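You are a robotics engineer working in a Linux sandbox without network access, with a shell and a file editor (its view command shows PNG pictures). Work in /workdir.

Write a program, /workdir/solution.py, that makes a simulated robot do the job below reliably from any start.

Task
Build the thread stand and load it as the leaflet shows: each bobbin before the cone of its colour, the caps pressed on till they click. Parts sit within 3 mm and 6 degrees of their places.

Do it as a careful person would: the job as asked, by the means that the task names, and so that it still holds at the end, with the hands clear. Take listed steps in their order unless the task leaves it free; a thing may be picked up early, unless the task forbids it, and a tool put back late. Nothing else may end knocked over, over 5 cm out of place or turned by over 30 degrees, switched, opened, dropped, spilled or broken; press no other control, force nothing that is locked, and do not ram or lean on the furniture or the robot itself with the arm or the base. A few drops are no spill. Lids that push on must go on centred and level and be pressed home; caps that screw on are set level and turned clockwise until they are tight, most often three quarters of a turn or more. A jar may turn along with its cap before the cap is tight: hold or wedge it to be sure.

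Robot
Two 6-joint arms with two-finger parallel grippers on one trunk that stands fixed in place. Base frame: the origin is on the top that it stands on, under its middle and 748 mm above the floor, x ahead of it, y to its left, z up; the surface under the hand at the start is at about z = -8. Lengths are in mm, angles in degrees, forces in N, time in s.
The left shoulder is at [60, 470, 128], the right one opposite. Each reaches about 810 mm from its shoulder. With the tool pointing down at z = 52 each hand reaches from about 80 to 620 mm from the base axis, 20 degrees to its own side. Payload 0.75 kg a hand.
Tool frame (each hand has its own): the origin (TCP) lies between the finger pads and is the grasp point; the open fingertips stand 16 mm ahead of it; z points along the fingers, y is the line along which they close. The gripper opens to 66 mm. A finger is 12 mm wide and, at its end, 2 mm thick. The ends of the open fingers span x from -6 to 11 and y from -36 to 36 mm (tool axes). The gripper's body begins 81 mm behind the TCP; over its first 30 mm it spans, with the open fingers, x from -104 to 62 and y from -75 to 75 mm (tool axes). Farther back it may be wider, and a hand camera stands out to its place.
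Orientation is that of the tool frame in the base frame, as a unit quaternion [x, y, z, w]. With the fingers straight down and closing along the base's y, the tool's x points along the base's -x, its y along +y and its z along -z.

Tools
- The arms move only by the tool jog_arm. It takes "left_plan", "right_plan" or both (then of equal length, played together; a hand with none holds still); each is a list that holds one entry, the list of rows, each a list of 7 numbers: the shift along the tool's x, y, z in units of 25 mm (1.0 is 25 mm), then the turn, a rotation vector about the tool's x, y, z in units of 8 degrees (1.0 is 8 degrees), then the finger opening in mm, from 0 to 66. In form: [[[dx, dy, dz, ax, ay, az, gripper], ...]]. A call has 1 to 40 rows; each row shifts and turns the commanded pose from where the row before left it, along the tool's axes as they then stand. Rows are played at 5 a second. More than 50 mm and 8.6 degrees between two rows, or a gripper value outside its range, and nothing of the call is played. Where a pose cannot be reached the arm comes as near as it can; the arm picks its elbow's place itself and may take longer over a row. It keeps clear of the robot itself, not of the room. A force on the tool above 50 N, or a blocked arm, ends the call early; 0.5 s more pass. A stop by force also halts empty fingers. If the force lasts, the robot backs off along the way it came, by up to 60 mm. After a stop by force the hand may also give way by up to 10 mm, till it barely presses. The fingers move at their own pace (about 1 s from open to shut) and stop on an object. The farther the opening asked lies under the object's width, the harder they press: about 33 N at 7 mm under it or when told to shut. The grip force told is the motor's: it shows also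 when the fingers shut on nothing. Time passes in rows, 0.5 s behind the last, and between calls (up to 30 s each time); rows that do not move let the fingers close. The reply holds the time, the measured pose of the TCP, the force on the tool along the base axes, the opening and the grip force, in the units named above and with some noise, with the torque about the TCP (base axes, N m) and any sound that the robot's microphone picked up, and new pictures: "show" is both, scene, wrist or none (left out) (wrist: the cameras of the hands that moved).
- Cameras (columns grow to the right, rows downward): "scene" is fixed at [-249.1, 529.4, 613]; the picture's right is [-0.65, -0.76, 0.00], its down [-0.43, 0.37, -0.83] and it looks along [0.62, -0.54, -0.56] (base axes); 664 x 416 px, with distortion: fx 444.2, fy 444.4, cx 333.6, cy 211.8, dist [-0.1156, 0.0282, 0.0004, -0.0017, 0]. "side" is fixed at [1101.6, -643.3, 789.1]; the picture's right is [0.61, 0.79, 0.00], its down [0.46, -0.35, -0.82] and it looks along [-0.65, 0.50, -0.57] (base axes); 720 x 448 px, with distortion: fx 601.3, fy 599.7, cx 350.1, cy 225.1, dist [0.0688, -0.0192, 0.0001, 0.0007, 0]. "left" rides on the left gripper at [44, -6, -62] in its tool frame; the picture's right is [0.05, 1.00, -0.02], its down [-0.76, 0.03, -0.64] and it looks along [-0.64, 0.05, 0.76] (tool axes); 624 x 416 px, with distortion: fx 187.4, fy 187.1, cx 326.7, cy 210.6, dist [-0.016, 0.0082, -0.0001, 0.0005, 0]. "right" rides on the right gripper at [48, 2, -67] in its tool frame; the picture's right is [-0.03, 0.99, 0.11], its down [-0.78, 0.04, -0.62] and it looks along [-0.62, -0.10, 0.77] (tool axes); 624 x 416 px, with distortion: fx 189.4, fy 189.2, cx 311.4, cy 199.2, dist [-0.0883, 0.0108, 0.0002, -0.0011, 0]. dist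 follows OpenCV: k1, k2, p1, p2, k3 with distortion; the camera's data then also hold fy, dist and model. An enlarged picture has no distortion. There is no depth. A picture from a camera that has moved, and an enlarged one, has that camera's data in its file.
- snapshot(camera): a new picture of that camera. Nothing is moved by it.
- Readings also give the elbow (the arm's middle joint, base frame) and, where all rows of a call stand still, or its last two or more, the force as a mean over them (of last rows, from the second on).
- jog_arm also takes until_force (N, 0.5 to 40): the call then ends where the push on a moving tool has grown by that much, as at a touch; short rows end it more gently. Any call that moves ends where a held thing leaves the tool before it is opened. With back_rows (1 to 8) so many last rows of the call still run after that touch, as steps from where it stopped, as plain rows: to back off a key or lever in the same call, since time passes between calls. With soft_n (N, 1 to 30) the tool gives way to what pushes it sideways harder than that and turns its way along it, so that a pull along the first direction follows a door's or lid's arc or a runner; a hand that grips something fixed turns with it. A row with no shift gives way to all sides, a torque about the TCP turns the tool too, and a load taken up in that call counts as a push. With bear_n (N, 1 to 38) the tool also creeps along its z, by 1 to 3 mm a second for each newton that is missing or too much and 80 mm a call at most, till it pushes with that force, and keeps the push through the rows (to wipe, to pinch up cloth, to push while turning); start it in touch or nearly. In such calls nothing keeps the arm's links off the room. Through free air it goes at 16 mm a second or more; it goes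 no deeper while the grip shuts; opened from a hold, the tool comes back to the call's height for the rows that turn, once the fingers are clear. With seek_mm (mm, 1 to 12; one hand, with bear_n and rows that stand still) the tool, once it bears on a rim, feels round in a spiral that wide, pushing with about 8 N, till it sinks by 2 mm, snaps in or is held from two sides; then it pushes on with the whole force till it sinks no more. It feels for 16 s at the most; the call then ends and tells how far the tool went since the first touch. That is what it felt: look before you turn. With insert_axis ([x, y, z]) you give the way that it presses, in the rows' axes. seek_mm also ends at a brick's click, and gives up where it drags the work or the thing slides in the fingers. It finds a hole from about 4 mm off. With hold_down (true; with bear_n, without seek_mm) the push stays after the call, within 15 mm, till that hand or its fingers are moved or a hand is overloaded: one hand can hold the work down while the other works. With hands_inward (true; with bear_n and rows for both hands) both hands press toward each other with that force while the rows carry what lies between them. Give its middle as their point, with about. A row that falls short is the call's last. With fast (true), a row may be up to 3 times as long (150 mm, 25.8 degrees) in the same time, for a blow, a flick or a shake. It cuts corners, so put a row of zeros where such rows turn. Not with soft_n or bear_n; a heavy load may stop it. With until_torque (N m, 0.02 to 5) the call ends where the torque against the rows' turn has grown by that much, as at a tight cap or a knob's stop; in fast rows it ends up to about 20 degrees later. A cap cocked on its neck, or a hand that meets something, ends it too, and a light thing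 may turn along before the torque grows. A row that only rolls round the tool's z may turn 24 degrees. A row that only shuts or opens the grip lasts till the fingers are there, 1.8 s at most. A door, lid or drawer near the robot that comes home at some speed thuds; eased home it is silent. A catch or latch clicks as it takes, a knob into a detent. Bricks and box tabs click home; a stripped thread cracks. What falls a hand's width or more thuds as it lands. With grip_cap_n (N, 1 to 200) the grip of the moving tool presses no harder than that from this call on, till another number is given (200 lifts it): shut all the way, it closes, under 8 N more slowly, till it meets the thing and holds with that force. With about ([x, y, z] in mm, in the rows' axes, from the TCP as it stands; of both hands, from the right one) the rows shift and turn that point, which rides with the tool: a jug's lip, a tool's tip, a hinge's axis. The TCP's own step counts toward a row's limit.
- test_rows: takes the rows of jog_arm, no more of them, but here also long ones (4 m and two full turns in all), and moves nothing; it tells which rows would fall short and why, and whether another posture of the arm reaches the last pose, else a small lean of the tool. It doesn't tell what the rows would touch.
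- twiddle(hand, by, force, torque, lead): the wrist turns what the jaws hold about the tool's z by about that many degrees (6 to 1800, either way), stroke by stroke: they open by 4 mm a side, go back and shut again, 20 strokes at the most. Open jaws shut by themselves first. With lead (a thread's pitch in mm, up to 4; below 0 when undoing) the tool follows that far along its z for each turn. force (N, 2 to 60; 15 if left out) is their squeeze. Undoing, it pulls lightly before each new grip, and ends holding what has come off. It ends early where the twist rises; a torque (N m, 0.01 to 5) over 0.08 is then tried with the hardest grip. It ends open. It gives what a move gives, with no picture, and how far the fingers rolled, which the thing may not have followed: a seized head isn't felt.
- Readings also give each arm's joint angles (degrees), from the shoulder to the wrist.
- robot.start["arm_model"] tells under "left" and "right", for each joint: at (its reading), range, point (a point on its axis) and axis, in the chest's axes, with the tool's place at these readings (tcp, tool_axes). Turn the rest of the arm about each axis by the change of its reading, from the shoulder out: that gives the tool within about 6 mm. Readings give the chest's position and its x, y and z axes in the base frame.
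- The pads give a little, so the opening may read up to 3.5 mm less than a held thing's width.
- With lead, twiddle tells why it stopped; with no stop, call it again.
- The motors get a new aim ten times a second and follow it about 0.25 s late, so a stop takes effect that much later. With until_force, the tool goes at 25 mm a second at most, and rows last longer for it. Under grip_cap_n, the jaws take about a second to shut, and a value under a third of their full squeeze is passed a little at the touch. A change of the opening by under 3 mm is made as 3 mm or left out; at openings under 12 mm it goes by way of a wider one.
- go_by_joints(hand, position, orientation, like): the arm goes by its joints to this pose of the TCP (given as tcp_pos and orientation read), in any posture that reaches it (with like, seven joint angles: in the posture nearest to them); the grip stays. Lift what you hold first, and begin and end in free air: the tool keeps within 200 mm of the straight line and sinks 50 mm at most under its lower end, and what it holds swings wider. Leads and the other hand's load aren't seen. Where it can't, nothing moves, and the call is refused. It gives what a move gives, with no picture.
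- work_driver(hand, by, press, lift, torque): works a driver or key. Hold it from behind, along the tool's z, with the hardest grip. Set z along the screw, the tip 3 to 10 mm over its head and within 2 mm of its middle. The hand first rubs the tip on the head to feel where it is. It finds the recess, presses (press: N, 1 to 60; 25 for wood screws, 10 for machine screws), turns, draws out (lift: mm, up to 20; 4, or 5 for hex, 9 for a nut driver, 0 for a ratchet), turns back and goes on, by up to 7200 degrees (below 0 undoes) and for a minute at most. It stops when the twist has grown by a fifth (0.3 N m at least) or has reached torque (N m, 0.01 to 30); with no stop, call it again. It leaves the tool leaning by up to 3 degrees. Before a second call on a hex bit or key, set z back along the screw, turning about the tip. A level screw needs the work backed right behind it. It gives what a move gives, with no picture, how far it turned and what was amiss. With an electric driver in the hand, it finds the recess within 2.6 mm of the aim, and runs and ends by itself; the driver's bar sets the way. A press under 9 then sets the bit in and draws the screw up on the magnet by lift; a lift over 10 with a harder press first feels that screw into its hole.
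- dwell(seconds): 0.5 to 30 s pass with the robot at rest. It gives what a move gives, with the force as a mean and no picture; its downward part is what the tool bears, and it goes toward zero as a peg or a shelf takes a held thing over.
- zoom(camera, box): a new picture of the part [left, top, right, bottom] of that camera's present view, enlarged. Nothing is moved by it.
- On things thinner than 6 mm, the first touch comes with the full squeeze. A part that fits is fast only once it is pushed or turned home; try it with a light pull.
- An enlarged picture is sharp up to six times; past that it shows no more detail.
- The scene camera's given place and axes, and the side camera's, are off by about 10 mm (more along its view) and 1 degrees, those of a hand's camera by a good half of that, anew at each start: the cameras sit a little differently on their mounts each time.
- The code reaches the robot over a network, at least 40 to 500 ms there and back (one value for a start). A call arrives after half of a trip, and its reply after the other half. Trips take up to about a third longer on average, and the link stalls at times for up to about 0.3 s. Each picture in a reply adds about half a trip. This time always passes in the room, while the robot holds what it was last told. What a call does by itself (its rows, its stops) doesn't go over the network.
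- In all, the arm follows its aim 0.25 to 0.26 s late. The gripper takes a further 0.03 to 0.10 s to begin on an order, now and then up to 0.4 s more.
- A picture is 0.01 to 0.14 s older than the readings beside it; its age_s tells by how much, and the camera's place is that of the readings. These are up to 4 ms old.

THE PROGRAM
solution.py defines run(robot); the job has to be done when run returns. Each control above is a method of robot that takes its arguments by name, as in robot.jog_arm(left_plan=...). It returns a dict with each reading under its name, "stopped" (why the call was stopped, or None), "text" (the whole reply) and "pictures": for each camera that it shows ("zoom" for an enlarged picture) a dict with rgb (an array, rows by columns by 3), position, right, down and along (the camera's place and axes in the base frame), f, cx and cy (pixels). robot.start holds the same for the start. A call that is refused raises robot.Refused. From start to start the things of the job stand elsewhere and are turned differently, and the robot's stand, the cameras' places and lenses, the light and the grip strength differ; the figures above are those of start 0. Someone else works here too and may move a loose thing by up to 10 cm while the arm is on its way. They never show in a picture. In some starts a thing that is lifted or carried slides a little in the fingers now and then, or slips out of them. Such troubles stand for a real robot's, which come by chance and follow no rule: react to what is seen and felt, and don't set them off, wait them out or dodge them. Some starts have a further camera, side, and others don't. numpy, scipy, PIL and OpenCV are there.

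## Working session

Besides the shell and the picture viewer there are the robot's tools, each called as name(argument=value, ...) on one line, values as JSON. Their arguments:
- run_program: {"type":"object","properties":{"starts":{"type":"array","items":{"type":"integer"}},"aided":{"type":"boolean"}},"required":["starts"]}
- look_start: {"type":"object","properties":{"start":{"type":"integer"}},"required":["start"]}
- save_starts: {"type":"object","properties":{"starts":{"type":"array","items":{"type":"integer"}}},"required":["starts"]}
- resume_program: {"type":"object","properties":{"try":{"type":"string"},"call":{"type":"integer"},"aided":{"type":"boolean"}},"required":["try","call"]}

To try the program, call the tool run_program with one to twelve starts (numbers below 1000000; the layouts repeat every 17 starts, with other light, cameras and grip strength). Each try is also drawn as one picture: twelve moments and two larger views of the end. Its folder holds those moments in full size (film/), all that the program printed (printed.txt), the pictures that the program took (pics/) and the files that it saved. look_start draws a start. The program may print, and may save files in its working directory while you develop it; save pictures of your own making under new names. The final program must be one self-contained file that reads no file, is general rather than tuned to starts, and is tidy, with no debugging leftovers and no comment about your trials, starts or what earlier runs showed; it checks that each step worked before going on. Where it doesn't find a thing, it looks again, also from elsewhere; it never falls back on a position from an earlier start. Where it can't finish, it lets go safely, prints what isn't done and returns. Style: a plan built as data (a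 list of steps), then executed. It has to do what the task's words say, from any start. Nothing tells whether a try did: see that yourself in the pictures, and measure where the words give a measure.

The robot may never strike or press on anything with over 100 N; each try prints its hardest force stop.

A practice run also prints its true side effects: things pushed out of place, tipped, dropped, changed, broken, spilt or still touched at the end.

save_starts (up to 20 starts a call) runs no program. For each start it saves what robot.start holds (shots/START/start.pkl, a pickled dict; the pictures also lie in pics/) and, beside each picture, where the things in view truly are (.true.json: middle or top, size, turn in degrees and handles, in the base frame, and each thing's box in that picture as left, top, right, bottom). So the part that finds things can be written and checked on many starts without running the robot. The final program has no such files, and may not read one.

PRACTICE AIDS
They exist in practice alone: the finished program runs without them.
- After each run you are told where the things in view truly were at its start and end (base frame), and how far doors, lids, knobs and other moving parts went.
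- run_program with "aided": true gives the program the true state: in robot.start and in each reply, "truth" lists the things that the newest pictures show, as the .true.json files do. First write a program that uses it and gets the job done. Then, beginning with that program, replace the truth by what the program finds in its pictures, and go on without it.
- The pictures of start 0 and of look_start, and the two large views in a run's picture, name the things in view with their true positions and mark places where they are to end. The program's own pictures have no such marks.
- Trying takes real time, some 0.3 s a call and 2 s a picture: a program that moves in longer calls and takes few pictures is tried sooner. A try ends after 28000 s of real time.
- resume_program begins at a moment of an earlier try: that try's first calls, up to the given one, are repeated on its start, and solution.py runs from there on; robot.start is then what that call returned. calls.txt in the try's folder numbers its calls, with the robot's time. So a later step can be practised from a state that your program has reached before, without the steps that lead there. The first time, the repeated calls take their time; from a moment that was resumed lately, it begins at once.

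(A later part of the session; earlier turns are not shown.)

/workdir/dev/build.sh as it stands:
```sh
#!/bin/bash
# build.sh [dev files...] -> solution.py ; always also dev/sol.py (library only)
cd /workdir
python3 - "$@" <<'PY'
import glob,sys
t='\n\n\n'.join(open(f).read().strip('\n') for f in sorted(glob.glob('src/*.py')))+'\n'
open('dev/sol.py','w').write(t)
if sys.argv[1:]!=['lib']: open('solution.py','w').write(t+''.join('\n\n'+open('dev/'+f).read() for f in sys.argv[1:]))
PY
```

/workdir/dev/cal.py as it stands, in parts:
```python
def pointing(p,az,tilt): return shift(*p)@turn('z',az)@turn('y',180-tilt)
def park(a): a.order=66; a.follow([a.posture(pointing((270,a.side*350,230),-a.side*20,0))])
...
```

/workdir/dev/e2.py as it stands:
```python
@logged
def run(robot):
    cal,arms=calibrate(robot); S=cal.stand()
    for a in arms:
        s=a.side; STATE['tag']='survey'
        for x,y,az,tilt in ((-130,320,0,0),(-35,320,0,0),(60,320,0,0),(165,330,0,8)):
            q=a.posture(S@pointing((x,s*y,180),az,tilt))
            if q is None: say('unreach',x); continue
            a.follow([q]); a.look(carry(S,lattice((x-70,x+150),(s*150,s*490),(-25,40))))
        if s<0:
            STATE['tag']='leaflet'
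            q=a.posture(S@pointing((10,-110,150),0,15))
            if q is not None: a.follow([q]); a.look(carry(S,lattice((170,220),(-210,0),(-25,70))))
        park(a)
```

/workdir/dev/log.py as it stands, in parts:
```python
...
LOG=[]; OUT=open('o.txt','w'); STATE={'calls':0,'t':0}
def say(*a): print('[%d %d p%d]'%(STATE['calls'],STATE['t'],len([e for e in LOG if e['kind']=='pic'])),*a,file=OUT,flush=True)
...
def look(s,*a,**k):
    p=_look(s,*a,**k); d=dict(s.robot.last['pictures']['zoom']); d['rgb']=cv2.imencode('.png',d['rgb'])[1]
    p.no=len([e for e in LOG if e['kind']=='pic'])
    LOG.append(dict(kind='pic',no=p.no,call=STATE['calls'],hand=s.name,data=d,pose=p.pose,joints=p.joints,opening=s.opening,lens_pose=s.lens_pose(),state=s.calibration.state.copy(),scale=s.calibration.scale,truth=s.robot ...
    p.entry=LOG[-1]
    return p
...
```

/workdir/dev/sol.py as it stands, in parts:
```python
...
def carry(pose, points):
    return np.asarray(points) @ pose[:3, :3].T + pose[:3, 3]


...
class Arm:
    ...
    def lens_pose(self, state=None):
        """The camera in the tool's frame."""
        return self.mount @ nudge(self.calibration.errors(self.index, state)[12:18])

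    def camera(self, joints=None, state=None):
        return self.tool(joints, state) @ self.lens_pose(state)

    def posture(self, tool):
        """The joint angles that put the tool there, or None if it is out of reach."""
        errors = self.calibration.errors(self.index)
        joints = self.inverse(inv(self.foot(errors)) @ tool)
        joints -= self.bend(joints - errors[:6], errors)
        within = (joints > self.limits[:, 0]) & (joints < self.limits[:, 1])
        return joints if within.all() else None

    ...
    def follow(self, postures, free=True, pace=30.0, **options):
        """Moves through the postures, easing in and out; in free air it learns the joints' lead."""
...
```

run_program(starts=[102,103,104,105,106,107,108,109,110], aided=true)

```text
start 102: the program ran to its end; ended at 154 s after 48 calls; force stops 0; side effects: none; picture: runs/011_start102/film.png
truly, at the start (base frame, mm): thread stand base middle [318.0, -11.0, 40.0], turned -85.0 degrees; spool pin middle [274.0, 351.0, 50.0], turned -146.0 degrees; red thread cone middle [414.0, -211.0, 29.0], turned -85.0 degrees; red bobbin middle [262.0, -237.0, 3.0], turned -89.0 degrees; spool pin middle [403.0, 360.0, 50.0], turned -78.0 degrees; yellow thread cone middle [337.0, -218.0, 29.0], turned -85.0 degrees; yellow bobbin middle [287.0, -331.0, 3.0], turned -159.0 degrees; spool pin middle [313.0, 197.0, 47.0], turned 168.0 degrees; green thread cone middle [561.0, -265.0, 24.0], turned -138.0 degrees; green bobbin middle [212.0, -229.0, 3.0], turned -146.0 degrees; spool pin middle [376.0, 203.0, 47.0], turned -118.0 degrees; blue thread cone middle [427.0, -265.0, 29.0], turned -179.0 degrees; blue bobbin middle [417.0, -317.0, 3.0], turned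 43.0 degrees; mast rod middle [334.0, 322.0, 48.0], turned -160.0 degrees; thread guide bar middle [198.0, -22.0, 4.0], turned -85.0 degrees; spool cap middle [160.0, 242.0, 7.0], turned 16.0 degrees
truly, at the end (base frame, mm): thread stand base middle [318.0, -11.0, 40.0], turned -85.0 degrees; spool pin middle [274.0, 351.0, 50.0], turned -146.0 degrees; red thread cone middle [414.0, -211.0, 29.0], turned -85.0 degrees; red bobbin middle [262.0, -237.0, 3.0], turned -89.0 degrees; spool pin middle [403.0, 360.0, 50.0], turned -78.0 degrees; yellow thread cone middle [337.0, -218.0, 29.0], turned -85.0 degrees; yellow bobbin middle [287.0, -331.0, 3.0], turned -159.0 degrees; spool pin middle [313.0, 197.0, 47.0], turned 168.0 degrees; green thread cone middle [561.0, -265.0, 24.0], turned -138.0 degrees; green bobbin middle [212.0, -229.0, 3.0], turned -146.0 degrees; spool pin middle [376.0, 203.0, 47.0], turned -118.0 degrees; blue thread cone middle [427.0, -265.0, 29.0], turned -179.0 degrees; blue bobbin middle [417.0, -317.0, 3.0], turned 43.0 degrees; mast rod middle [334.0, 322.0, 48.0], turned -160.0 degrees; thread guide bar middle [198.0, -22.0, 4.0], turned -85.0 degrees; spool cap middle [160.0, 242.0, 7.0], turned 16.0 degrees

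start 103: the program ran to its end; ended at 138 s after 48 calls; force stops 0; side effects: none; picture: runs/011_start103/film.png
truly, at the start (base frame, mm): thread stand base middle [334.0, 4.0, 47.0], turned -84.0 degrees; spool pin middle [396.0, 380.0, 57.0], turned -102.0 degrees; red thread cone middle [431.0, -203.0, 36.0], turned 10.0 degrees; red bobbin middle [290.0, -400.0, 4.0], turned 60.0 degrees; spool pin middle [270.0, 351.0, 52.0], turned 154.0 degrees; yellow thread cone middle [357.0, -205.0, 36.0], turned -84.0 degrees; yellow bobbin middle [306.0, -342.0, 10.0], turned -148.0 degrees; spool pin middle [325.0, 215.0, 54.0], turned -80.0 degrees; green thread cone middle [396.0, -306.0, 36.0], turned 176.0 degrees; green bobbin middle [450.0, -252.0, 10.0], turned 109.0 degrees; spool pin middle [389.0, 222.0, 54.0], turned -143.0 degrees; blue thread cone middle [235.0, -321.0, 36.0], turned 111.0 degrees; blue bobbin middle [282.0, -286.0, 10.0], turned -70.0 degrees; mast rod middle [344.0, 342.0, 55.0], turned -39.0 degrees; thread guide bar middle [212.0, -9.0, 11.0], turned -84.0 degrees; spool cap middle [261.0, 216.0, 13.0], turned 55.0 degrees
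truly, at the end (base frame, mm): thread stand base middle [334.0, 4.0, 47.0], turned -84.0 degrees; spool pin middle [396.0, 380.0, 57.0], turned -102.0 degrees; red thread cone middle [431.0, -203.0, 36.0], turned 10.0 degrees; red bobbin middle [290.0, -400.0, 4.0], turned 60.0 degrees; spool pin middle [270.0, 351.0, 52.0], turned 154.0 degrees; yellow thread cone middle [357.0, -205.0, 36.0], turned -84.0 degrees; yellow bobbin middle [306.0, -342.0, 10.0], turned -148.0 degrees; spool pin middle [325.0, 215.0, 54.0], turned -80.0 degrees; green thread cone middle [396.0, -306.0, 36.0], turned 176.0 degrees; green bobbin middle [450.0, -252.0, 10.0], turned 109.0 degrees; spool pin middle [389.0, 222.0, 54.0], turned -143.0 degrees; blue thread cone middle [235.0, -321.0, 36.0], turned 111.0 degrees; blue bobbin middle [282.0, -286.0, 10.0], turned -70.0 degrees; mast rod middle [344.0, 342.0, 55.0], turned -39.0 degrees; thread guide bar middle [212.0, -9.0, 11.0], turned -84.0 degrees; spool cap middle [261.0, 216.0, 13.0], turned 55.0 degrees

start 104: the program ran to its end; ended at 164 s after 48 calls; force stops 0; side effects: none; picture: runs/011_start104/film.png
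truly, at the start (base frame, mm): thread stand base middle [367.0, 9.0, 41.0], turned -89.0 degrees; spool pin middle [360.0, 392.0, 41.0], turned 114.0 degrees; red thread cone middle [442.0, -190.0, 31.0], turned -89.0 degrees; red bobbin middle [246.0, -309.0, 6.0], turned 58.0 degrees; spool pin middle [476.0, 377.0, 41.0], turned -175.0 degrees; yellow thread cone middle [368.0, -191.0, 31.0], turned -89.0 degrees; yellow bobbin middle [362.0, -260.0, 6.0], turned 171.0 degrees; spool pin middle [378.0, 209.0, 48.0], turned -46.0 degrees; green thread cone middle [440.0, -299.0, 31.0], turned 120.0 degrees; green bobbin middle [276.0, -203.0, 6.0], turned -80.0 degrees; spool pin middle [438.0, 209.0, 48.0], turned -126.0 degrees; blue thread cone middle [569.0, -255.0, 26.0], turned 41.0 degrees; blue bobbin middle [283.0, -327.0, 6.0], turned 7.0 degrees; mast rod middle [407.0, 327.0, 49.0], turned 127.0 degrees; thread guide bar middle [250.0, 8.0, 7.0], turned -89.0 degrees; spool cap middle [309.0, 324.0, 9.0], turned -4.0 degrees
truly, at the end (base frame, mm): thread stand base middle [367.0, 9.0, 41.0], turned -89.0 degrees; spool pin middle [360.0, 392.0, 41.0], turned 114.0 degrees; red thread cone middle [442.0, -190.0, 31.0], turned -89.0 degrees; red bobbin middle [246.0, -309.0, 6.0], turned 58.0 degrees; spool pin middle [476.0, 377.0, 41.0], turned -175.0 degrees; yellow thread cone middle [368.0, -191.0, 31.0], turned -89.0 degrees; yellow bobbin middle [362.0, -260.0, 6.0], turned 171.0 degrees; spool pin middle [378.0, 209.0, 48.0], turned -46.0 degrees; green thread cone middle [440.0, -299.0, 31.0], turned 120.0 degrees; green bobbin middle [276.0, -203.0, 6.0], turned -80.0 degrees; spool pin middle [438.0, 209.0, 48.0], turned -126.0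 degrees; blue thread cone middle [569.0, -255.0, 26.0], turned 41.0 degrees; blue bobbin middle [283.0, -327.0, 6.0], turned 7.0 degrees; mast rod middle [407.0, 327.0, 49.0], turned 127.0 degrees; thread guide bar middle [250.0, 8.0, 7.0], turned -89.0 degrees; spool cap middle [309.0, 324.0, 9.0], turned -4.0 degrees

start 105: the program ran to its end; ended at 155 s after 48 calls; force stops 0; side effects: none; picture: runs/011_start105/film.png
truly, at the start (base frame, mm): thread stand base middle [373.0, -4.0, 46.0], turned -89.0 degrees; spool pin middle [217.0, 334.0, 51.0], turned 123.0 degrees; red thread cone middle [452.0, -208.0, 36.0], turned -89.0 degrees; red bobbin middle [363.0, -338.0, 10.0], turned -173.0 degrees; spool pin middle [529.0, 281.0, 9.0], turned 89.0 degrees; yellow thread cone middle [375.0, -209.0, 36.0], turned -89.0 degrees; yellow bobbin middle [313.0, -395.0, 4.0], turned 163.0 degrees; spool pin middle [383.0, 201.0, 53.0], turned 17.0 degrees; green thread cone middle [320.0, -247.0, 36.0], turned 49.0 degrees; green bobbin middle [559.0, -266.0, 4.0], turned 33.0 degrees; spool pin middle [445.0, 202.0, 53.0], turned 179.0 degrees; blue thread cone middle [421.0, -334.0, 36.0], turned -109.0 degrees; blue bobbin middle [488.0, -389.0, 4.0], turned -8.0 degrees; mast rod middle [412.0, 323.0, 54.0], turned -173.0 degrees; thread guide bar middle [253.0, -6.0, 11.0], turned -89.0 degrees; spool cap middle [264.0, 321.0, 13.0], turned 161.0 degrees
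truly, at the end (base frame, mm): thread stand base middle [373.0, -4.0, 46.0], turned -89.0 degrees; spool pin middle [217.0, 334.0, 51.0], turned 123.0 degrees; red thread cone middle [452.0, -208.0, 36.0], turned -89.0 degrees; red bobbin middle [363.0, -338.0, 10.0], turned -173.0 degrees; spool pin middle [529.0, 281.0, 9.0], turned 89.0 degrees; yellow thread cone middle [375.0, -209.0, 36.0], turned -89.0 degrees; yellow bobbin middle [313.0, -395.0, 4.0], turned 163.0 degrees; spool pin middle [383.0, 201.0, 53.0], turned 17.0 degrees; green thread cone middle [320.0, -247.0, 36.0], turned 49.0 degrees; green bobbin middle [559.0, -266.0, 4.0], turned 33.0 degrees; spool pin middle [445.0, 202.0, 53.0], turned 179.0 degrees; blue thread cone middle [421.0, -334.0, 36.0], turned -109.0 degrees; blue bobbin middle [488.0, -389.0, 4.0], turned -8.0 degrees; mast rod middle [412.0, 323.0, 54.0], turned -173.0 degrees; thread guide bar middle [253.0, -6.0, 11.0], turned -89.0 degrees; spool cap middle [264.0, 321.0, 13.0], turned 161.0 degrees

start 106: the program ran to its end; ended at 143 s after 48 calls; force stops 0; side effects: none; picture: runs/011_start106/film.png
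truly, at the start (base frame, mm): thread stand base middle [306.0, -21.0, 42.0], turned -88.0 degrees; spool pin middle [323.0, 443.0, 4.0], turned 175.0 degrees; red thread cone middle [383.0, -246.0, 31.0], turned -76.0 degrees; red bobbin middle [202.0, -312.0, 4.0], turned 90.0 degrees; spool pin middle [256.0, 301.0, 47.0], turned 123.0 degrees; yellow thread cone middle [311.0, -232.0, 31.0], turned -88.0 degrees; yellow bobbin middle [196.0, -188.0, 4.0], turned 20.0 degrees; spool pin middle [314.0, 191.0, 49.0], turned -47.0 degrees; green thread cone middle [361.0, -334.0, 31.0], turned 36.0 degrees; green bobbin middle [353.0, -375.0, 4.0], turned 143.0 degrees; spool pin middle [378.0, 193.0, 49.0], turned -154.0 degrees; blue thread cone middle [277.0, -281.0, 31.0], turned 5.0 degrees; blue bobbin middle [301.0, -346.0, 4.0], turned 178.0 degrees; mast rod middle [343.0, 317.0, 50.0], turned 171.0 degrees; thread guide bar middle [183.0, -24.0, 6.0], turned -88.0 degrees; spool cap middle [214.0, 386.0, 2.0], turned 63.0 degrees
truly, at the end (base frame, mm): thread stand base middle [306.0, -21.0, 42.0], turned -88.0 degrees; spool pin middle [323.0, 443.0, 4.0], turned 175.0 degrees; red thread cone middle [383.0, -246.0, 31.0], turned -76.0 degrees; red bobbin middle [202.0, -312.0, 4.0], turned 90.0 degrees; spool pin middle [256.0, 301.0, 47.0], turned 123.0 degrees; yellow thread cone middle [311.0, -232.0, 31.0], turned -88.0 degrees; yellow bobbin middle [196.0, -188.0, 4.0], turned 20.0 degrees; spool pin middle [314.0, 191.0, 49.0], turned -47.0 degrees; green thread cone middle [361.0, -334.0, 31.0], turned 36.0 degrees; green bobbin middle [353.0, -375.0, 4.0], turned 143.0 degrees; spool pin middle [378.0, 193.0, 49.0], turned -154.0 degrees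; blue thread cone middle [277.0, -281.0, 31.0], turned 5.0 degrees; blue bobbin middle [301.0, -346.0, 4.0], turned 178.0 degrees; mast rod middle [343.0, 317.0, 50.0], turned 171.0 degrees; thread guide bar middle [183.0, -24.0, 6.0], turned -88.0 degrees; spool cap middle [214.0, 386.0, 2.0], turned 63.0 degrees

start 107: the program ran to its end; ended at 153 s after 48 calls; force stops 0; side effects: none; picture: runs/011_start107/film.png
truly, at the start (base frame, mm): thread stand base middle [338.0, -17.0, 41.0], turned -89.0 degrees; spool pin middle [449.0, 282.0, 51.0], turned -58.0 degrees; red thread cone middle [418.0, -219.0, 31.0], turned -89.0 degrees; red bobbin middle [263.0, -234.0, 5.0], turned -29.0 degrees; spool pin middle [435.0, 374.0, 41.0], turned 121.0 degrees; yellow thread cone middle [416.0, -300.0, 31.0], turned 124.0 degrees; yellow bobbin middle [240.0, -350.0, 5.0], turned -166.0 degrees; spool pin middle [346.0, 188.0, 48.0], turned 136.0 degrees; green thread cone middle [531.0, -259.0, 25.0], turned 76.0 degrees; green bobbin middle [220.0, -254.0, 5.0], turned 21.0 degrees; spool pin middle [408.0, 189.0, 48.0], turned -160.0 degrees; blue thread cone middle [345.0, -245.0, 31.0], turned -44.0 degrees; blue bobbin middle [321.0, -348.0, 5.0], turned -31.0 degrees; mast rod middle [375.0, 309.0, 49.0], turned -69.0 degrees; thread guide bar middle [219.0, -20.0, 6.0], turned -89.0 degrees; spool cap middle [208.0, 313.0, 9.0], turned -113.0 degrees
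truly, at the end (base frame, mm): thread stand base middle [338.0, -17.0, 41.0], turned -89.0 degrees; spool pin middle [449.0, 282.0, 51.0], turned -58.0 degrees; red thread cone middle [418.0, -219.0, 31.0], turned -89.0 degrees; red bobbin middle [263.0, -234.0, 5.0], turned -29.0 degrees; spool pin middle [435.0, 374.0, 41.0], turned 121.0 degrees; yellow thread cone middle [416.0, -300.0, 31.0], turned 124.0 degrees; yellow bobbin middle [240.0, -350.0, 5.0], turned -166.0 degrees; spool pin middle [346.0, 188.0, 48.0], turned 136.0 degrees; green thread cone middle [531.0, -259.0, 25.0], turned 76.0 degrees; green bobbin middle [220.0, -254.0, 5.0], turned 21.0 degrees; spool pin middle [408.0, 189.0, 48.0], turned -160.0 degrees; blue thread cone middle [345.0, -245.0, 31.0], turned -44.0 degrees; blue bobbin middle [321.0, -348.0, 5.0], turned -31.0 degrees; mast rod middle [375.0, 309.0, 49.0], turned -69.0 degrees; thread guide bar middle [219.0, -20.0, 6.0], turned -89.0 degrees; spool cap middle [208.0, 313.0, 9.0], turned -113.0 degrees

start 108: the program ran to its end; ended at 156 s after 48 calls; force stops 0; side effects: none; picture: runs/011_start108/film.png
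truly, at the start (base frame, mm): thread stand base middle [337.0, 4.0, 46.0], turned -100.0 degrees; spool pin middle [398.0, 266.0, 52.0], turned -23.0 degrees; red thread cone middle [187.0, -162.0, 35.0], turned 129.0 degrees; red bobbin middle [280.0, -261.0, 9.0], turned 38.0 degrees; spool pin middle [458.0, 400.0, 45.0], turned -88.0 degrees; yellow thread cone middle [312.0, -187.0, 35.0], turned -146.0 degrees; yellow bobbin middle [574.0, -273.0, 3.0], turned -19.0 degrees; spool pin middle [387.0, 205.0, 52.0], turned -17.0 degrees; green thread cone middle [484.0, -286.0, 29.0], turned -34.0 degrees; green bobbin middle [325.0, -340.0, 9.0], turned 69.0 degrees; spool pin middle [448.0, 194.0, 52.0], turned -68.0 degrees; blue thread cone middle [372.0, -194.0, 35.0], turned 26.0 degrees; blue bobbin middle [193.0, -314.0, 9.0], turned -28.0 degrees; mast rod middle [439.0, 319.0, 53.0], turned -103.0 degrees; thread guide bar middle [218.0, 25.0, 10.0], turned -100.0 degrees; spool cap middle [360.0, 322.0, 13.0], turned 69.0 degrees
truly, at the end (base frame, mm): thread stand base middle [337.0, 4.0, 46.0], turned -100.0 degrees; spool pin middle [398.0, 266.0, 52.0], turned -23.0 degrees; red thread cone middle [187.0, -162.0, 35.0], turned 129.0 degrees; red bobbin middle [280.0, -261.0, 9.0], turned 38.0 degrees; spool pin middle [458.0, 400.0, 45.0], turned -88.0 degrees; yellow thread cone middle [312.0, -187.0, 35.0], turned -146.0 degrees; yellow bobbin middle [574.0, -273.0, 3.0], turned -19.0 degrees; spool pin middle [387.0, 205.0, 52.0], turned -17.0 degrees; green thread cone middle [484.0, -286.0, 29.0], turned -34.0 degrees; green bobbin middle [325.0, -340.0, 9.0], turned 69.0 degrees; spool pin middle [448.0, 194.0, 52.0], turned -68.0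 degrees; blue thread cone middle [372.0, -194.0, 35.0], turned 26.0 degrees; blue bobbin middle [193.0, -314.0, 9.0], turned -28.0 degrees; mast rod middle [439.0, 319.0, 53.0], turned -103.0 degrees; thread guide bar middle [218.0, 25.0, 10.0], turned -100.0 degrees; spool cap middle [360.0, 322.0, 13.0], turned 69.0 degrees

start 109: the program ran to its end; ended at 148 s after 48 calls; force stops 0; side effects: none; picture: runs/011_start109/film.png
truly, at the start (base frame, mm): thread stand base middle [339.0, -4.0, 39.0], turned -87.0 degrees; spool pin middle [246.0, 300.0, 9.0], turned -83.0 degrees; red thread cone middle [424.0, -203.0, 29.0], turned -87.0 degrees; red bobbin middle [212.0, -200.0, 3.0], turned 112.0 degrees; spool pin middle [399.0, 264.0, 46.0], turned 72.0 degrees; yellow thread cone middle [349.0, -207.0, 29.0], turned -87.0 degrees; yellow bobbin middle [252.0, -303.0, 3.0], turned 68.0 degrees; spool pin middle [341.0, 199.0, 46.0], turned 4.0 degrees; green thread cone middle [422.0, -266.0, 29.0], turned 172.0 degrees; green bobbin middle [319.0, -330.0, 3.0], turned -5.0 degrees; spool pin middle [402.0, 202.0, 46.0], turned 113.0 degrees; blue thread cone middle [334.0, -292.0, 29.0], turned -68.0 degrees; blue bobbin middle [258.0, -225.0, 3.0], turned -37.0 degrees; mast rod middle [366.0, 321.0, 47.0], turned -133.0 degrees; thread guide bar middle [220.0, -11.0, 5.0], turned -87.0 degrees; spool cap middle [214.0, 316.0, 7.0], turned -97.0 degrees
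truly, at the end (base frame, mm): thread stand base middle [339.0, -4.0, 39.0], turned -87.0 degrees; spool pin middle [246.0, 300.0, 9.0], turned -83.0 degrees; red thread cone middle [424.0, -203.0, 29.0], turned -87.0 degrees; red bobbin middle [212.0, -200.0, 3.0], turned 112.0 degrees; spool pin middle [399.0, 264.0, 46.0], turned 72.0 degrees; yellow thread cone middle [349.0, -207.0, 29.0], turned -87.0 degrees; yellow bobbin middle [252.0, -303.0, 3.0], turned 68.0 degrees; spool pin middle [341.0, 199.0, 46.0], turned 4.0 degrees; green thread cone middle [422.0, -266.0, 29.0], turned 172.0 degrees; green bobbin middle [319.0, -330.0, 3.0], turned -5.0 degrees; spool pin middle [402.0, 202.0, 46.0], turned 113.0 degrees; blue thread cone middle [334.0, -292.0, 29.0], turned -68.0 degrees; blue bobbin middle [258.0, -225.0, 3.0], turned -37.0 degrees; mast rod middle [366.0, 321.0, 47.0], turned -133.0 degrees; thread guide bar middle [220.0, -11.0, 5.0], turned -87.0 degrees; spool cap middle [214.0, 316.0, 7.0], turned -97.0 degrees

start 110: the program ran to its end; ended at 139 s after 48 calls; force stops 0; side effects: none; picture: runs/011_start110/film.png
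truly, at the start (base frame, mm): thread stand base middle [281.0, -8.0, 47.0], turned -93.0 degrees; spool pin middle [168.0, 330.0, 51.0], turned -67.0 degrees; red thread cone middle [342.0, -212.0, 36.0], turned -93.0 degrees; red bobbin middle [264.0, -394.0, 5.0], turned -179.0 degrees; spool pin middle [404.0, 360.0, 46.0], turned -35.0 degrees; yellow thread cone middle [268.0, -207.0, 36.0], turned -93.0 degrees; yellow bobbin middle [156.0, -252.0, 11.0], turned 177.0 degrees; spool pin middle [305.0, 191.0, 53.0], turned -74.0 degrees; green thread cone middle [345.0, -332.0, 36.0], turned -115.0 degrees; green bobbin middle [157.0, -329.0, 11.0], turned -69.0 degrees; spool pin middle [366.0, 188.0, 53.0], turned 149.0 degrees; blue thread cone middle [274.0, -286.0, 36.0], turned -76.0 degrees; blue bobbin middle [205.0, -382.0, 5.0], turned 40.0 degrees; mast rod middle [343.0, 308.0, 54.0], turned 159.0 degrees; thread guide bar middle [164.0, -1.0, 12.0], turned -93.0 degrees; spool cap middle [171.0, 269.0, 14.0], turned 143.0 degrees
truly, at the end (base frame, mm): thread stand base middle [281.0, -8.0, 47.0], turned -93.0 degrees; spool pin middle [168.0, 330.0, 51.0], turned -67.0 degrees; red thread cone middle [342.0, -212.0, 36.0], turned -93.0 degrees; red bobbin middle [264.0, -394.0, 5.0], turned -179.0 degrees; spool pin middle [404.0, 360.0, 46.0], turned -35.0 degrees; yellow thread cone middle [268.0, -207.0, 36.0], turned -93.0 degrees; yellow bobbin middle [156.0, -252.0, 11.0], turned 177.0 degrees; spool pin middle [305.0, 191.0, 53.0], turned -74.0 degrees; green thread cone middle [345.0, -332.0, 36.0], turned -115.0 degrees; green bobbin middle [157.0, -329.0, 11.0], turned -69.0 degrees; spool pin middle [366.0, 188.0, 53.0],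 turned 149.0 degrees; blue thread cone middle [274.0, -286.0, 36.0], turned -76.0 degrees; blue bobbin middle [205.0, -382.0, 5.0], turned 40.0 degrees; mast rod middle [343.0, 308.0, 54.0], turned 159.0 degrees; thread guide bar middle [164.0, -1.0, 12.0], turned -93.0 degrees; spool cap middle [171.0, 269.0, 14.0], turned 143.0 degrees
```

```bash
cd /workdir; for d in runs/011*; do echo $d $(grep -c "True True" $d/o.txt) $(grep -h -E "size|unreach|!!|False" $d/o.txt | cut -c1-170); done
```

```text
runs/011_start102 12 [28 108 p12] size 281.3349193086092 [319.96 -9.74 18.41 5.32] ([318.0, -11.0, 40.0], [280.0, 128.0, 85.0], 5.0, np.float64(18.342649050997938))
runs/011_start103 12 [28 99 p12] size 285.319735105348 [343.97 3.44 25.84 6.12] ([334.0, 4.0, 47.0], [284.0, 129.0, 86.0], 6.0, np.float64(25.64494542178502))
runs/011_start104 12 [28 114 p12] size 270.6955727603472 [367.96 9.73 20.16 0.91] ([367.0, 9.0, 41.0], [269.0, 123.0, 82.0], 1.0, np.float64(21.53552620940565))
runs/011_start105 12 [28 110 p12] size 277.67621270042895 [371.61 -8.66 24.31 0.56] ([373.0, -4.0, 46.0], [276.0, 126.0, 84.0], 1.0, np.float64(25.065091997963577))
runs/011_start106 12 [28 102 p12] size 286.2667420191282 [310.33 -17.8 21.15 2.13] ([306.0, -21.0, 42.0], [285.0, 130.0, 87.0], 2.0, np.float64(20.71678732558903))
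runs/011_start107 12 [28 108 p12] size 276.2928048450738 [340.45 -21.16 20.58 0.96] ([338.0, -17.0, 41.0], [275.0, 125.0, 83.0], 1.0, np.float64(20.960143815833188))
runs/011_start108 12 [28 109 p12] size 281.0513493324896 [341.35 9.28 22.01 -9.64] ([337.0, 4.0, 46.0], [279.0, 127.0, 85.0], -10.0, np.float64(24.321136845913006))
runs/011_start109 12 [28 104 p12] size 275.08592127579635 [336.98 -5.28 17.74 3.41] ([339.0, -4.0, 39.0], [274.0, 125.0, 83.0], 3.0, np.float64(18.86858713126731))
runs/011_start110 12 [28 98 p12] size 270.932882720518 [281.06 -6.59 25.79 -3.6 ] ([281.0, -8.0, 47.0], [270.0, 123.0, 82.0], -3.0, np.float64(26.55352903397033))
```

```bash
cd /workdir && cat >> dev/e2.py <<'E'
    T={}
    for e in LOG:
        for t in e.get('truth') or []: T[(t['name'],tuple(t['centre']))]=t
    T=list(T.values()); k=cal.scale
    def near(n,a): return np.array(min([t for t in T if n in t['name']],key=lambda t:np.hypot(t['centre'][0]-330,t['centre'][1]-a.side*230))['centre'])
    for a,items in ((arms[0],[('pin',65),('cap',25),('rod',65),('hole',18),('socket',25)]),(arms[1],[('cone',50),('bobbin',22),('bar',50),('peg',18)])):
        for n,r in items:
            c={'hole':(6,105,0),'socket':(52,0,66),'peg':(-44,-105,7)}.get(n); c=near(n,a) if c is None else carry(S,np.array(c)*k)
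            for az,inc in ((-30,12),(-5,58),(-85,45)):
                for dz in (0,15,30,-15,45):
                    R=pointing((0,0,0),a.side*(az+dz),max(inc-30,0) if n not in('socket','bar') else max(inc-25,10)); d=pointing((0,0,0),a.side*(az+dz),inc if n not in('socket','bar') else max(inc,25))[:3,2]
                    cam=(R@a.lens_pose())[:3,3]; L=(S[2,3]+118+cam[2]-c[2])/-d[2]; R[:3,3]=c-L*d-cam; q=a.posture(R)
                    if q is not None and R[0,3]>150 and abs(R[1,3])<470: break
                else: say('unreach',n,az); continue
                a.follow([q]); STATE['tag']=n; p=a.look(c+r*np.vstack([a.camera()[:3,:2].T,-a.camera()[:3,:2].T])); p.entry['at']=c
        park(a)
E
dev/build.sh log.py cal.py e2.py
```

```text
(no output)
```

run_program(starts=[111,112,113,114,115,116,117,118], aided=true)

```text
start 111: the program ran to its end; ended at 338 s after 99 calls; force stops 0; side effects: none; picture: runs/012_start111/film.png
truly, at the start (base frame, mm): thread stand base middle [333.0, -41.0, 39.0], turned -86.0 degrees; spool pin middle [387.0, 352.0, 38.0], turned 179.0 degrees; red thread cone middle [421.0, -239.0, 28.0], turned -86.0 degrees; red bobbin middle [284.0, -354.0, 3.0], turned 125.0 degrees; spool pin middle [166.0, 244.0, 44.0], turned -59.0 degrees; yellow thread cone middle [345.0, -244.0, 28.0], turned -86.0 degrees; yellow bobbin middle [334.0, -422.0, -3.0], turned 72.0 degrees; spool pin middle [333.0, 162.0, 45.0], turned -40.0 degrees; green thread cone middle [345.0, -354.0, 28.0], turned 165.0 degrees; green bobbin middle [420.0, -359.0, 3.0], turned 90.0 degrees; spool pin middle [394.0, 166.0, 45.0], turned 131.0 degrees; blue thread cone middle [233.0, -275.0, 28.0], turned 161.0 degrees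; blue bobbin middle [528.0, -282.0, -3.0], turned 116.0 degrees; mast rod middle [356.0, 284.0, 46.0], turned 70.0 degrees; thread guide bar middle [214.0, -49.0, 4.0], turned -86.0 degrees; spool cap middle [257.0, 285.0, 6.0], turned 109.0 degrees
truly, at the end (base frame, mm): thread stand base middle [333.0, -41.0, 39.0], turned -86.0 degrees; spool pin middle [387.0, 352.0, 38.0], turned 179.0 degrees; red thread cone middle [421.0, -239.0, 28.0], turned -86.0 degrees; red bobbin middle [284.0, -354.0, 3.0], turned 125.0 degrees; spool pin middle [166.0, 244.0, 44.0], turned -59.0 degrees; yellow thread cone middle [345.0, -244.0, 28.0], turned -86.0 degrees; yellow bobbin middle [334.0, -422.0, -3.0], turned 72.0 degrees; spool pin middle [333.0, 162.0, 45.0], turned -40.0 degrees; green thread cone middle [345.0, -354.0, 28.0], turned 165.0 degrees; green bobbin middle [420.0, -359.0, 3.0], turned 90.0 degrees; spool pin middle [394.0, 166.0, 45.0], turned 131.0 degrees; blue thread cone middle [233.0, -275.0, 28.0], turned 161.0 degrees; blue bobbin middle [528.0, -282.0, -3.0], turned 116.0 degrees; mast rod middle [356.0, 284.0, 46.0], turned 70.0 degrees; thread guide bar middle [214.0, -49.0, 4.0], turned -86.0 degrees; spool cap middle [257.0, 285.0, 6.0], turned 109.0 degrees

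start 112: the program ran to its end; ended at 350 s after 99 calls; force stops 0; side effects: none; picture: runs/012_start112/film.png
truly, at the start (base frame, mm): thread stand base middle [325.0, -15.0, 39.0], turned -84.0 degrees; spool pin middle [310.0, 248.0, 46.0], turned -9.0 degrees; red thread cone middle [420.0, -208.0, 29.0], turned -84.0 degrees; red bobbin middle [372.0, -394.0, -2.0], turned 107.0 degrees; spool pin middle [342.0, 365.0, 39.0], turned -63.0 degrees; yellow thread cone middle [345.0, -216.0, 29.0], turned -84.0 degrees; yellow bobbin middle [463.0, -325.0, 4.0], turned -61.0 degrees; spool pin middle [317.0, 187.0, 46.0], turned 130.0 degrees; green thread cone middle [299.0, -341.0, 29.0], turned 63.0 degrees; green bobbin middle [208.0, -223.0, 4.0], turned -150.0 degrees; spool pin middle [377.0, 194.0, 46.0], turned 68.0 degrees; blue thread cone middle [397.0, -296.0, 29.0], turned 180.0 degrees; blue bobbin middle [414.0, -348.0, 4.0], turned 114.0 degrees; mast rod middle [335.0, 309.0, 47.0], turned 5.0 degrees; thread guide bar middle [207.0, -27.0, 5.0], turned -84.0 degrees; spool cap middle [156.0, 356.0, 1.0], turned -77.0 degrees
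truly, at the end (base frame, mm): thread stand base middle [325.0, -15.0, 39.0], turned -84.0 degrees; spool pin middle [310.0, 248.0, 46.0], turned -9.0 degrees; red thread cone middle [420.0, -208.0, 29.0], turned -84.0 degrees; red bobbin middle [372.0, -394.0, -2.0], turned 107.0 degrees; spool pin middle [342.0, 365.0, 39.0], turned -63.0 degrees; yellow thread cone middle [345.0, -216.0, 29.0], turned -84.0 degrees; yellow bobbin middle [463.0, -325.0, 4.0], turned -61.0 degrees; spool pin middle [317.0, 187.0, 46.0], turned 130.0 degrees; green thread cone middle [299.0, -341.0, 29.0], turned 63.0 degrees; green bobbin middle [208.0, -223.0, 4.0], turned -150.0 degrees; spool pin middle [377.0, 194.0, 46.0], turned 68.0 degrees; blue thread cone middle [397.0, -296.0, 29.0], turned 180.0 degrees; blue bobbin middle [414.0, -348.0, 4.0], turned 114.0 degrees; mast rod middle [335.0, 309.0, 47.0], turned 5.0 degrees; thread guide bar middle [207.0, -27.0, 5.0], turned -84.0 degrees; spool cap middle [156.0, 356.0, 1.0], turned -77.0 degrees

start 113: the program ran to its end; ended at 331 s after 102 calls; force stops 0; side effects: none; picture: runs/012_start113/film.png
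truly, at the start (base frame, mm): thread stand base middle [297.0, -13.0, 44.0], turned -91.0 degrees; spool pin middle [393.0, 347.0, 53.0], turned -90.0 degrees; red thread cone middle [390.0, -346.0, 33.0], turned -155.0 degrees; red bobbin middle [226.0, -311.0, 7.0], turned -23.0 degrees; spool pin middle [463.0, 270.0, 7.0], turned 126.0 degrees; yellow thread cone middle [353.0, -214.0, 33.0], turned -89.0 degrees; yellow bobbin middle [234.0, -255.0, 7.0], turned -87.0 degrees; spool pin middle [314.0, 196.0, 51.0], turned 154.0 degrees; green thread cone middle [274.0, -312.0, 33.0], turned 174.0 degrees; green bobbin middle [177.0, -229.0, 7.0], turned 83.0 degrees; spool pin middle [378.0, 196.0, 51.0], turned 0.0 degrees; blue thread cone middle [300.0, -211.0, 33.0], turned -176.0 degrees; blue bobbin middle [331.0, -264.0, 7.0], turned 120.0 degrees; mast rod middle [348.0, 320.0, 52.0], turned -147.0 degrees; thread guide bar middle [175.0, -11.0, 8.0], turned -91.0 degrees; spool cap middle [157.0, 340.0, 10.0], turned 27.0 degrees
truly, at the end (base frame, mm): thread stand base middle [297.0, -13.0, 44.0], turned -91.0 degrees; spool pin middle [393.0, 347.0, 53.0], turned -90.0 degrees; red thread cone middle [390.0, -346.0, 33.0], turned -155.0 degrees; red bobbin middle [226.0, -311.0, 7.0], turned -23.0 degrees; spool pin middle [463.0, 270.0, 7.0], turned 126.0 degrees; yellow thread cone middle [353.0, -214.0, 33.0], turned -89.0 degrees; yellow bobbin middle [234.0, -255.0, 7.0], turned -87.0 degrees; spool pin middle [314.0, 196.0, 51.0], turned 154.0 degrees; green thread cone middle [274.0, -312.0, 33.0], turned 174.0 degrees; green bobbin middle [177.0, -229.0, 7.0], turned 83.0 degrees; spool pin middle [378.0, 196.0, 51.0], turned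 0.0 degrees; blue thread cone middle [300.0, -211.0, 33.0], turned -176.0 degrees; blue bobbin middle [331.0, -264.0, 7.0], turned 120.0 degrees; mast rod middle [348.0, 320.0, 52.0], turned -147.0 degrees; thread guide bar middle [175.0, -11.0, 8.0], turned -91.0 degrees; spool cap middle [157.0, 340.0, 10.0], turned 27.0 degrees

start 114: the program ran to its end; ended at 324 s after 102 calls; force stops 0; side effects: none; picture: runs/012_start114/film.png
truly, at the start (base frame, mm): thread stand base middle [296.0, -3.0, 43.0], turned -90.0 degrees; spool pin middle [304.0, 380.0, 42.0], turned -76.0 degrees; red thread cone middle [372.0, -210.0, 32.0], turned -90.0 degrees; red bobbin middle [511.0, -239.0, 0.0], turned 96.0 degrees; spool pin middle [501.0, 312.0, 6.0], turned -56.0 degrees; yellow thread cone middle [295.0, -210.0, 32.0], turned -90.0 degrees; yellow bobbin middle [155.0, -173.0, 6.0], turned -45.0 degrees; spool pin middle [311.0, 204.0, 49.0], turned 178.0 degrees; green thread cone middle [483.0, -294.0, 26.0], turned 177.0 degrees; green bobbin middle [210.0, -229.0, 6.0], turned -118.0 degrees; spool pin middle [373.0, 204.0, 49.0], turned 101.0 degrees; blue thread cone middle [349.0, -276.0, 32.0], turned 158.0 degrees; blue bobbin middle [346.0, -346.0, 6.0], turned 83.0 degrees; mast rod middle [343.0, 326.0, 50.0], turned 108.0 degrees; thread guide bar middle [175.0, -3.0, 7.0], turned -90.0 degrees; spool cap middle [239.0, 239.0, 9.0], turned -121.0 degrees
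truly, at the end (base frame, mm): thread stand base middle [296.0, -3.0, 43.0], turned -90.0 degrees; spool pin middle [304.0, 380.0, 42.0], turned -76.0 degrees; red thread cone middle [372.0, -210.0, 32.0], turned -90.0 degrees; red bobbin middle [511.0, -239.0, 0.0], turned 96.0 degrees; spool pin middle [501.0, 312.0, 6.0], turned -56.0 degrees; yellow thread cone middle [295.0, -210.0, 32.0], turned -90.0 degrees; yellow bobbin middle [155.0, -173.0, 6.0], turned -45.0 degrees; spool pin middle [311.0, 204.0, 49.0], turned 178.0 degrees; green thread cone middle [483.0, -294.0, 26.0], turned 177.0 degrees; green bobbin middle [210.0, -229.0, 6.0], turned -118.0 degrees; spool pin middle [373.0, 204.0, 49.0], turned 101.0 degrees; blue thread cone middle [349.0, -276.0, 32.0], turned 158.0 degrees; blue bobbin middle [346.0, -346.0, 6.0], turned 83.0 degrees; mast rod middle [343.0, 326.0, 50.0], turned 108.0 degrees; thread guide bar middle [175.0, -3.0, 7.0], turned -90.0 degrees; spool cap middle [239.0, 239.0, 9.0], turned -121.0 degrees

start 115: the program ran to its end; ended at 322 s after 100 calls; force stops 0; side effects: none; picture: runs/012_start115/film.png
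truly, at the start (base frame, mm): thread stand base middle [358.0, -33.0, 43.0], turned -94.0 degrees; spool pin middle [476.0, 349.0, 42.0], turned 164.0 degrees; red thread cone middle [415.0, -237.0, 33.0], turned -94.0 degrees; red bobbin middle [257.0, -358.0, 8.0], turned 39.0 degrees; spool pin middle [494.0, 211.0, 52.0], turned 173.0 degrees; yellow thread cone middle [341.0, -232.0, 33.0], turned -94.0 degrees; yellow bobbin middle [277.0, -245.0, 8.0], turned 15.0 degrees; spool pin middle [284.0, 156.0, 13.0], turned -53.0 degrees; green thread cone middle [535.0, -331.0, 27.0], turned 58.0 degrees; green bobbin middle [212.0, -353.0, 8.0], turned 127.0 degrees; spool pin middle [446.0, 161.0, 49.0], turned 87.0 degrees; blue thread cone middle [410.0, -336.0, 33.0], turned 132.0 degrees; blue bobbin middle [361.0, -346.0, 8.0], turned 120.0 degrees; mast rod middle [425.0, 281.0, 50.0], turned -86.0 degrees; thread guide bar middle [241.0, -24.0, 9.0], turned -94.0 degrees; spool cap middle [343.0, 345.0, 5.0], turned -175.0 degrees
truly, at the end (base frame, mm): thread stand base middle [358.0, -33.0, 43.0], turned -94.0 degrees; spool pin middle [476.0, 349.0, 42.0], turned 164.0 degrees; red thread cone middle [415.0, -237.0, 33.0], turned -94.0 degrees; red bobbin middle [257.0, -358.0, 8.0], turned 39.0 degrees; spool pin middle [494.0, 211.0, 52.0], turned 173.0 degrees; yellow thread cone middle [341.0, -232.0, 33.0], turned -94.0 degrees; yellow bobbin middle [277.0, -245.0, 8.0], turned 15.0 degrees; spool pin middle [284.0, 156.0, 13.0], turned -53.0 degrees; green thread cone middle [535.0, -331.0, 27.0], turned 58.0 degrees; green bobbin middle [212.0, -353.0, 8.0], turned 127.0 degrees; spool pin middle [446.0, 161.0, 49.0], turned 87.0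 degrees; blue thread cone middle [410.0, -336.0, 33.0], turned 132.0 degrees; blue bobbin middle [361.0, -346.0, 8.0], turned 120.0 degrees; mast rod middle [425.0, 281.0, 50.0], turned -86.0 degrees; thread guide bar middle [241.0, -24.0, 9.0], turned -94.0 degrees; spool cap middle [343.0, 345.0, 5.0], turned -175.0 degrees

start 116: the program ran to its end; ended at 343 s after 102 calls; force stops 0; side effects: none; picture: runs/012_start116/film.png
truly, at the start (base frame, mm): thread stand base middle [352.0, -8.0, 43.0], turned -83.0 degrees; spool pin middle [479.0, 370.0, 6.0], turned -83.0 degrees; red thread cone middle [455.0, -209.0, 32.0], turned -83.0 degrees; red bobbin middle [440.0, -391.0, 0.0], turned 172.0 degrees; spool pin middle [398.0, 274.0, 50.0], turned -165.0 degrees; yellow thread cone middle [377.0, -218.0, 32.0], turned -83.0 degrees; yellow bobbin middle [602.0, -244.0, 0.0], turned -65.0 degrees; spool pin middle [342.0, 203.0, 50.0], turned -87.0 degrees; green thread cone middle [374.0, -302.0, 32.0], turned 81.0 degrees; green bobbin middle [485.0, -249.0, 6.0], turned 28.0 degrees; spool pin middle [405.0, 211.0, 50.0], turned -177.0 degrees; blue thread cone middle [473.0, -308.0, 32.0], turned 151.0 degrees; blue bobbin middle [375.0, -346.0, 6.0], turned -174.0 degrees; mast rod middle [359.0, 331.0, 51.0], turned 62.0 degrees; thread guide bar middle [230.0, -23.0, 7.0], turned -83.0 degrees; spool cap middle [266.0, 396.0, 3.0], turned -137.0 degrees
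truly, at the end (base frame, mm): thread stand base middle [352.0, -8.0, 43.0], turned -83.0 degrees; spool pin middle [479.0, 370.0, 6.0], turned -83.0 degrees; red thread cone middle [455.0, -209.0, 32.0], turned -83.0 degrees; red bobbin middle [440.0, -391.0, 0.0], turned 172.0 degrees; spool pin middle [398.0, 274.0, 50.0], turned -165.0 degrees; yellow thread cone middle [377.0, -218.0, 32.0], turned -83.0 degrees; yellow bobbin middle [602.0, -244.0, 0.0], turned -65.0 degrees; spool pin middle [342.0, 203.0, 50.0], turned -87.0 degrees; green thread cone middle [374.0, -302.0, 32.0], turned 81.0 degrees; green bobbin middle [485.0, -249.0, 6.0], turned 28.0 degrees; spool pin middle [405.0, 211.0, 50.0], turned -177.0 degrees; blue thread cone middle [473.0, -308.0, 32.0], turned 151.0 degrees; blue bobbin middle [375.0, -346.0, 6.0], turned -174.0 degrees; mast rod middle [359.0, 331.0, 51.0], turned 62.0 degrees; thread guide bar middle [230.0, -23.0, 7.0], turned -83.0 degrees; spool cap middle [266.0, 396.0, 3.0], turned -137.0 degrees

start 117: the program ran to its end; ended at 341 s after 106 calls; force stops 0; side effects: none; picture: runs/012_start117/film.png
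truly, at the start (base frame, mm): thread stand base middle [373.0, 96.0, 47.0], turned -87.0 degrees; spool pin middle [208.0, 416.0, 52.0], turned -82.0 degrees; red thread cone middle [460.0, -106.0, 37.0], turned -87.0 degrees; red bobbin middle [465.0, -165.0, 11.0], turned 26.0 degrees; spool pin middle [466.0, 485.0, 46.0], turned -92.0 degrees; yellow thread cone middle [383.0, -111.0, 37.0], turned -87.0 degrees; yellow bobbin middle [293.0, -99.0, 11.0], turned -37.0 degrees; spool pin middle [375.0, 304.0, 54.0], turned 6.0 degrees; green thread cone middle [382.0, -179.0, 37.0], turned 61.0 degrees; green bobbin middle [368.0, -244.0, 11.0], turned 42.0 degrees; spool pin middle [437.0, 307.0, 54.0], turned -136.0 degrees; blue thread cone middle [294.0, -242.0, 37.0], turned 141.0 degrees; blue bobbin middle [405.0, -289.0, 5.0], turned 100.0 degrees; mast rod middle [400.0, 427.0, 55.0], turned 90.0 degrees; thread guide bar middle [252.0, 89.0, 12.0], turned -87.0 degrees; spool cap middle [322.0, 484.0, 8.0], turned 33.0 degrees
truly, at the end (base frame, mm): thread stand base middle [373.0, 96.0, 47.0], turned -87.0 degrees; spool pin middle [208.0, 416.0, 52.0], turned -82.0 degrees; red thread cone middle [460.0, -106.0, 37.0], turned -87.0 degrees; red bobbin middle [465.0, -165.0, 11.0], turned 26.0 degrees; spool pin middle [466.0, 485.0, 46.0], turned -92.0 degrees; yellow thread cone middle [383.0, -111.0, 37.0], turned -87.0 degrees; yellow bobbin middle [293.0, -99.0, 11.0], turned -37.0 degrees; spool pin middle [375.0, 304.0, 54.0], turned 6.0 degrees; green thread cone middle [382.0, -179.0, 37.0], turned 61.0 degrees; green bobbin middle [368.0, -244.0, 11.0], turned 42.0 degrees; spool pin middle [437.0, 307.0, 54.0], turned -136.0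 degrees; blue thread cone middle [294.0, -242.0, 37.0], turned 141.0 degrees; blue bobbin middle [405.0, -289.0, 5.0], turned 100.0 degrees; mast rod middle [400.0, 427.0, 55.0], turned 90.0 degrees; thread guide bar middle [252.0, 89.0, 12.0], turned -87.0 degrees; spool cap middle [322.0, 484.0, 8.0], turned 33.0 degrees

start 118: the program ran to its end; ended at 325 s after 102 calls; force stops 0; side effects: none; picture: runs/012_start118/film.png
truly, at the start (base frame, mm): thread stand base middle [358.0, -13.0, 38.0], turned -86.0 degrees; spool pin middle [354.0, 249.0, 45.0], turned -138.0 degrees; red thread cone middle [444.0, -210.0, 28.0], turned -86.0 degrees; red bobbin middle [278.0, -278.0, 2.0], turned 3.0 degrees; spool pin middle [493.0, 310.0, 2.0], turned -73.0 degrees; yellow thread cone middle [369.0, -214.0, 28.0], turned -86.0 degrees; yellow bobbin middle [334.0, -348.0, 2.0], turned -129.0 degrees; spool pin middle [358.0, 189.0, 45.0], turned 48.0 degrees; green thread cone middle [439.0, -263.0, 28.0], turned 180.0 degrees; green bobbin middle [567.0, -263.0, -3.0], turned -44.0 degrees; spool pin middle [419.0, 192.0, 45.0], turned 54.0 degrees; blue thread cone middle [366.0, -318.0, 28.0], turned 138.0 degrees; blue bobbin middle [296.0, -241.0, 2.0], turned 100.0 degrees; mast rod middle [382.0, 309.0, 46.0], turned 32.0 degrees; thread guide bar middle [240.0, -20.0, 4.0], turned -86.0 degrees; spool cap middle [280.0, 385.0, 0.0], turned -125.0 degrees
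truly, at the end (base frame, mm): thread stand base middle [358.0, -13.0, 38.0], turned -86.0 degrees; spool pin middle [354.0, 249.0, 45.0], turned -138.0 degrees; red thread cone middle [444.0, -210.0, 28.0], turned -86.0 degrees; red bobbin middle [278.0, -278.0, 2.0], turned 3.0 degrees; spool pin middle [493.0, 310.0, 2.0], turned -73.0 degrees; yellow thread cone middle [369.0, -214.0, 28.0], turned -86.0 degrees; yellow bobbin middle [334.0, -348.0, 2.0], turned -129.0 degrees; spool pin middle [358.0, 189.0, 45.0], turned 48.0 degrees; green thread cone middle [439.0, -263.0, 28.0], turned 180.0 degrees; green bobbin middle [567.0, -263.0, -3.0], turned -44.0 degrees; spool pin middle [419.0, 192.0, 45.0], turned 54.0 degrees; blue thread cone middle [366.0, -318.0, 28.0], turned 138.0 degrees; blue bobbin middle [296.0, -241.0, 2.0], turned 100.0 degrees; mast rod middle [382.0, 309.0, 46.0], turned 32.0 degrees; thread guide bar middle [240.0, -20.0, 4.0], turned -86.0 degrees; spool cap middle [280.0, 385.0, 0.0], turned -125.0 degrees
```

```bash
cd /workdir; for d in runs/012*; do echo $d $(grep -c "True True" $d/o.txt) $(grep -h -E "size|unreach|!!|False" $d/o.txt | cut -c1-170); done
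```

```text
runs/012_start111 12 [28 107 p12] size 275.5277988445207 [329.09 -38.49 18.04 3.63] ([333.0, -41.0, 39.0], [274.0, 125.0, 83.0], 4.0, np.float64(17.902108877860194)) [56 177 p25] unreach cap -5 [71 234 p32] unreach socket -30 [85 285 p38] unreach bobbin -5 [90 303 p40] unreach bar -5
runs/012_start112 12 [28 112 p12] size 274.71580776632175 [329.04 -10.39 17.91 6.81] ([325.0, -15.0, 39.0], [273.0, 124.0, 83.0], 6.0, np.float64(18.84050955468648)) [57 188 p25] unreach cap -5 [57 188 p25] unreach cap -85 [85 295 p38] unreach bobbin -5 [89 312 p40] unreach bar -5
runs/012_start113 12 [28 100 p12] size 284.9856683887638 [297.56 -12.25 21.66 -0.32] ([297.0, -13.0, 44.0], [283.0, 129.0, 86.0], -1.0, np.float64(22.619602429492428)) [56 166 p25] unreach cap -5 [95 308 p42] unreach bar -5 [99 319 p44] unreach peg -5
runs/012_start114 12 [28 97 p12] size 281.6584390832389 [297.02 -2.82 20.27 -0.3 ] ([296.0, -3.0, 43.0], [279.0, 127.0, 85.0], 0.0, np.float64(21.367191930452606)) [56 162 p25] unreach cap -5 [95 301 p42] unreach bar -5 [99 312 p44] unreach peg -5
runs/012_start115 12 [28 100 p12] size 270.86664802054264 [357.76 -38.53 19.09 -5.29] ([358.0, -33.0, 43.0], [269.0, 123.0, 82.0], -4.0, np.float64(22.548504332592888)) [50 145 p22] unreach pin -5 [71 223 p32] unreach socket -30 [85 272 p38] unreach bobbin -5 [90 288 p40] unreach bar -5
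runs/012_start116 12 [28 107 p12] size 285.8031176351005 [356.02 -7.84 21.28 7.42] ([352.0, -8.0, 43.0], [285.0, 130.0, 86.0], 7.0, np.float64(21.68161582059383)) [56 175 p25] unreach cap -5 [56 175 p25] unreach cap -85 [93 308 p41] unreach bar -5
runs/012_start117 11 [15 54 p6] unreach 0 [28 102 p11] size 281.8451763028795 [373.86 96.18 24.24 3.39] ([373.0, 96.0, 47.0], [279.0, 127.0, 85.0], 3.0, np.float64(26.381358202287412)) [60 178 p25] unreach cap -85 [97 307 p41] unreach bar -5
runs/012_start118 12 [28 101 p12] size 273.63514726508816 [366.6 -13.43 17.75 3.38] ([358.0, -13.0, 38.0], [272.0, 124.0, 82.0], 4.0, np.float64(17.758528413213586)) [57 164 p25] unreach cap -5 [72 218 p32] unreach socket -30 [93 293 p41] unreach bar -5
```

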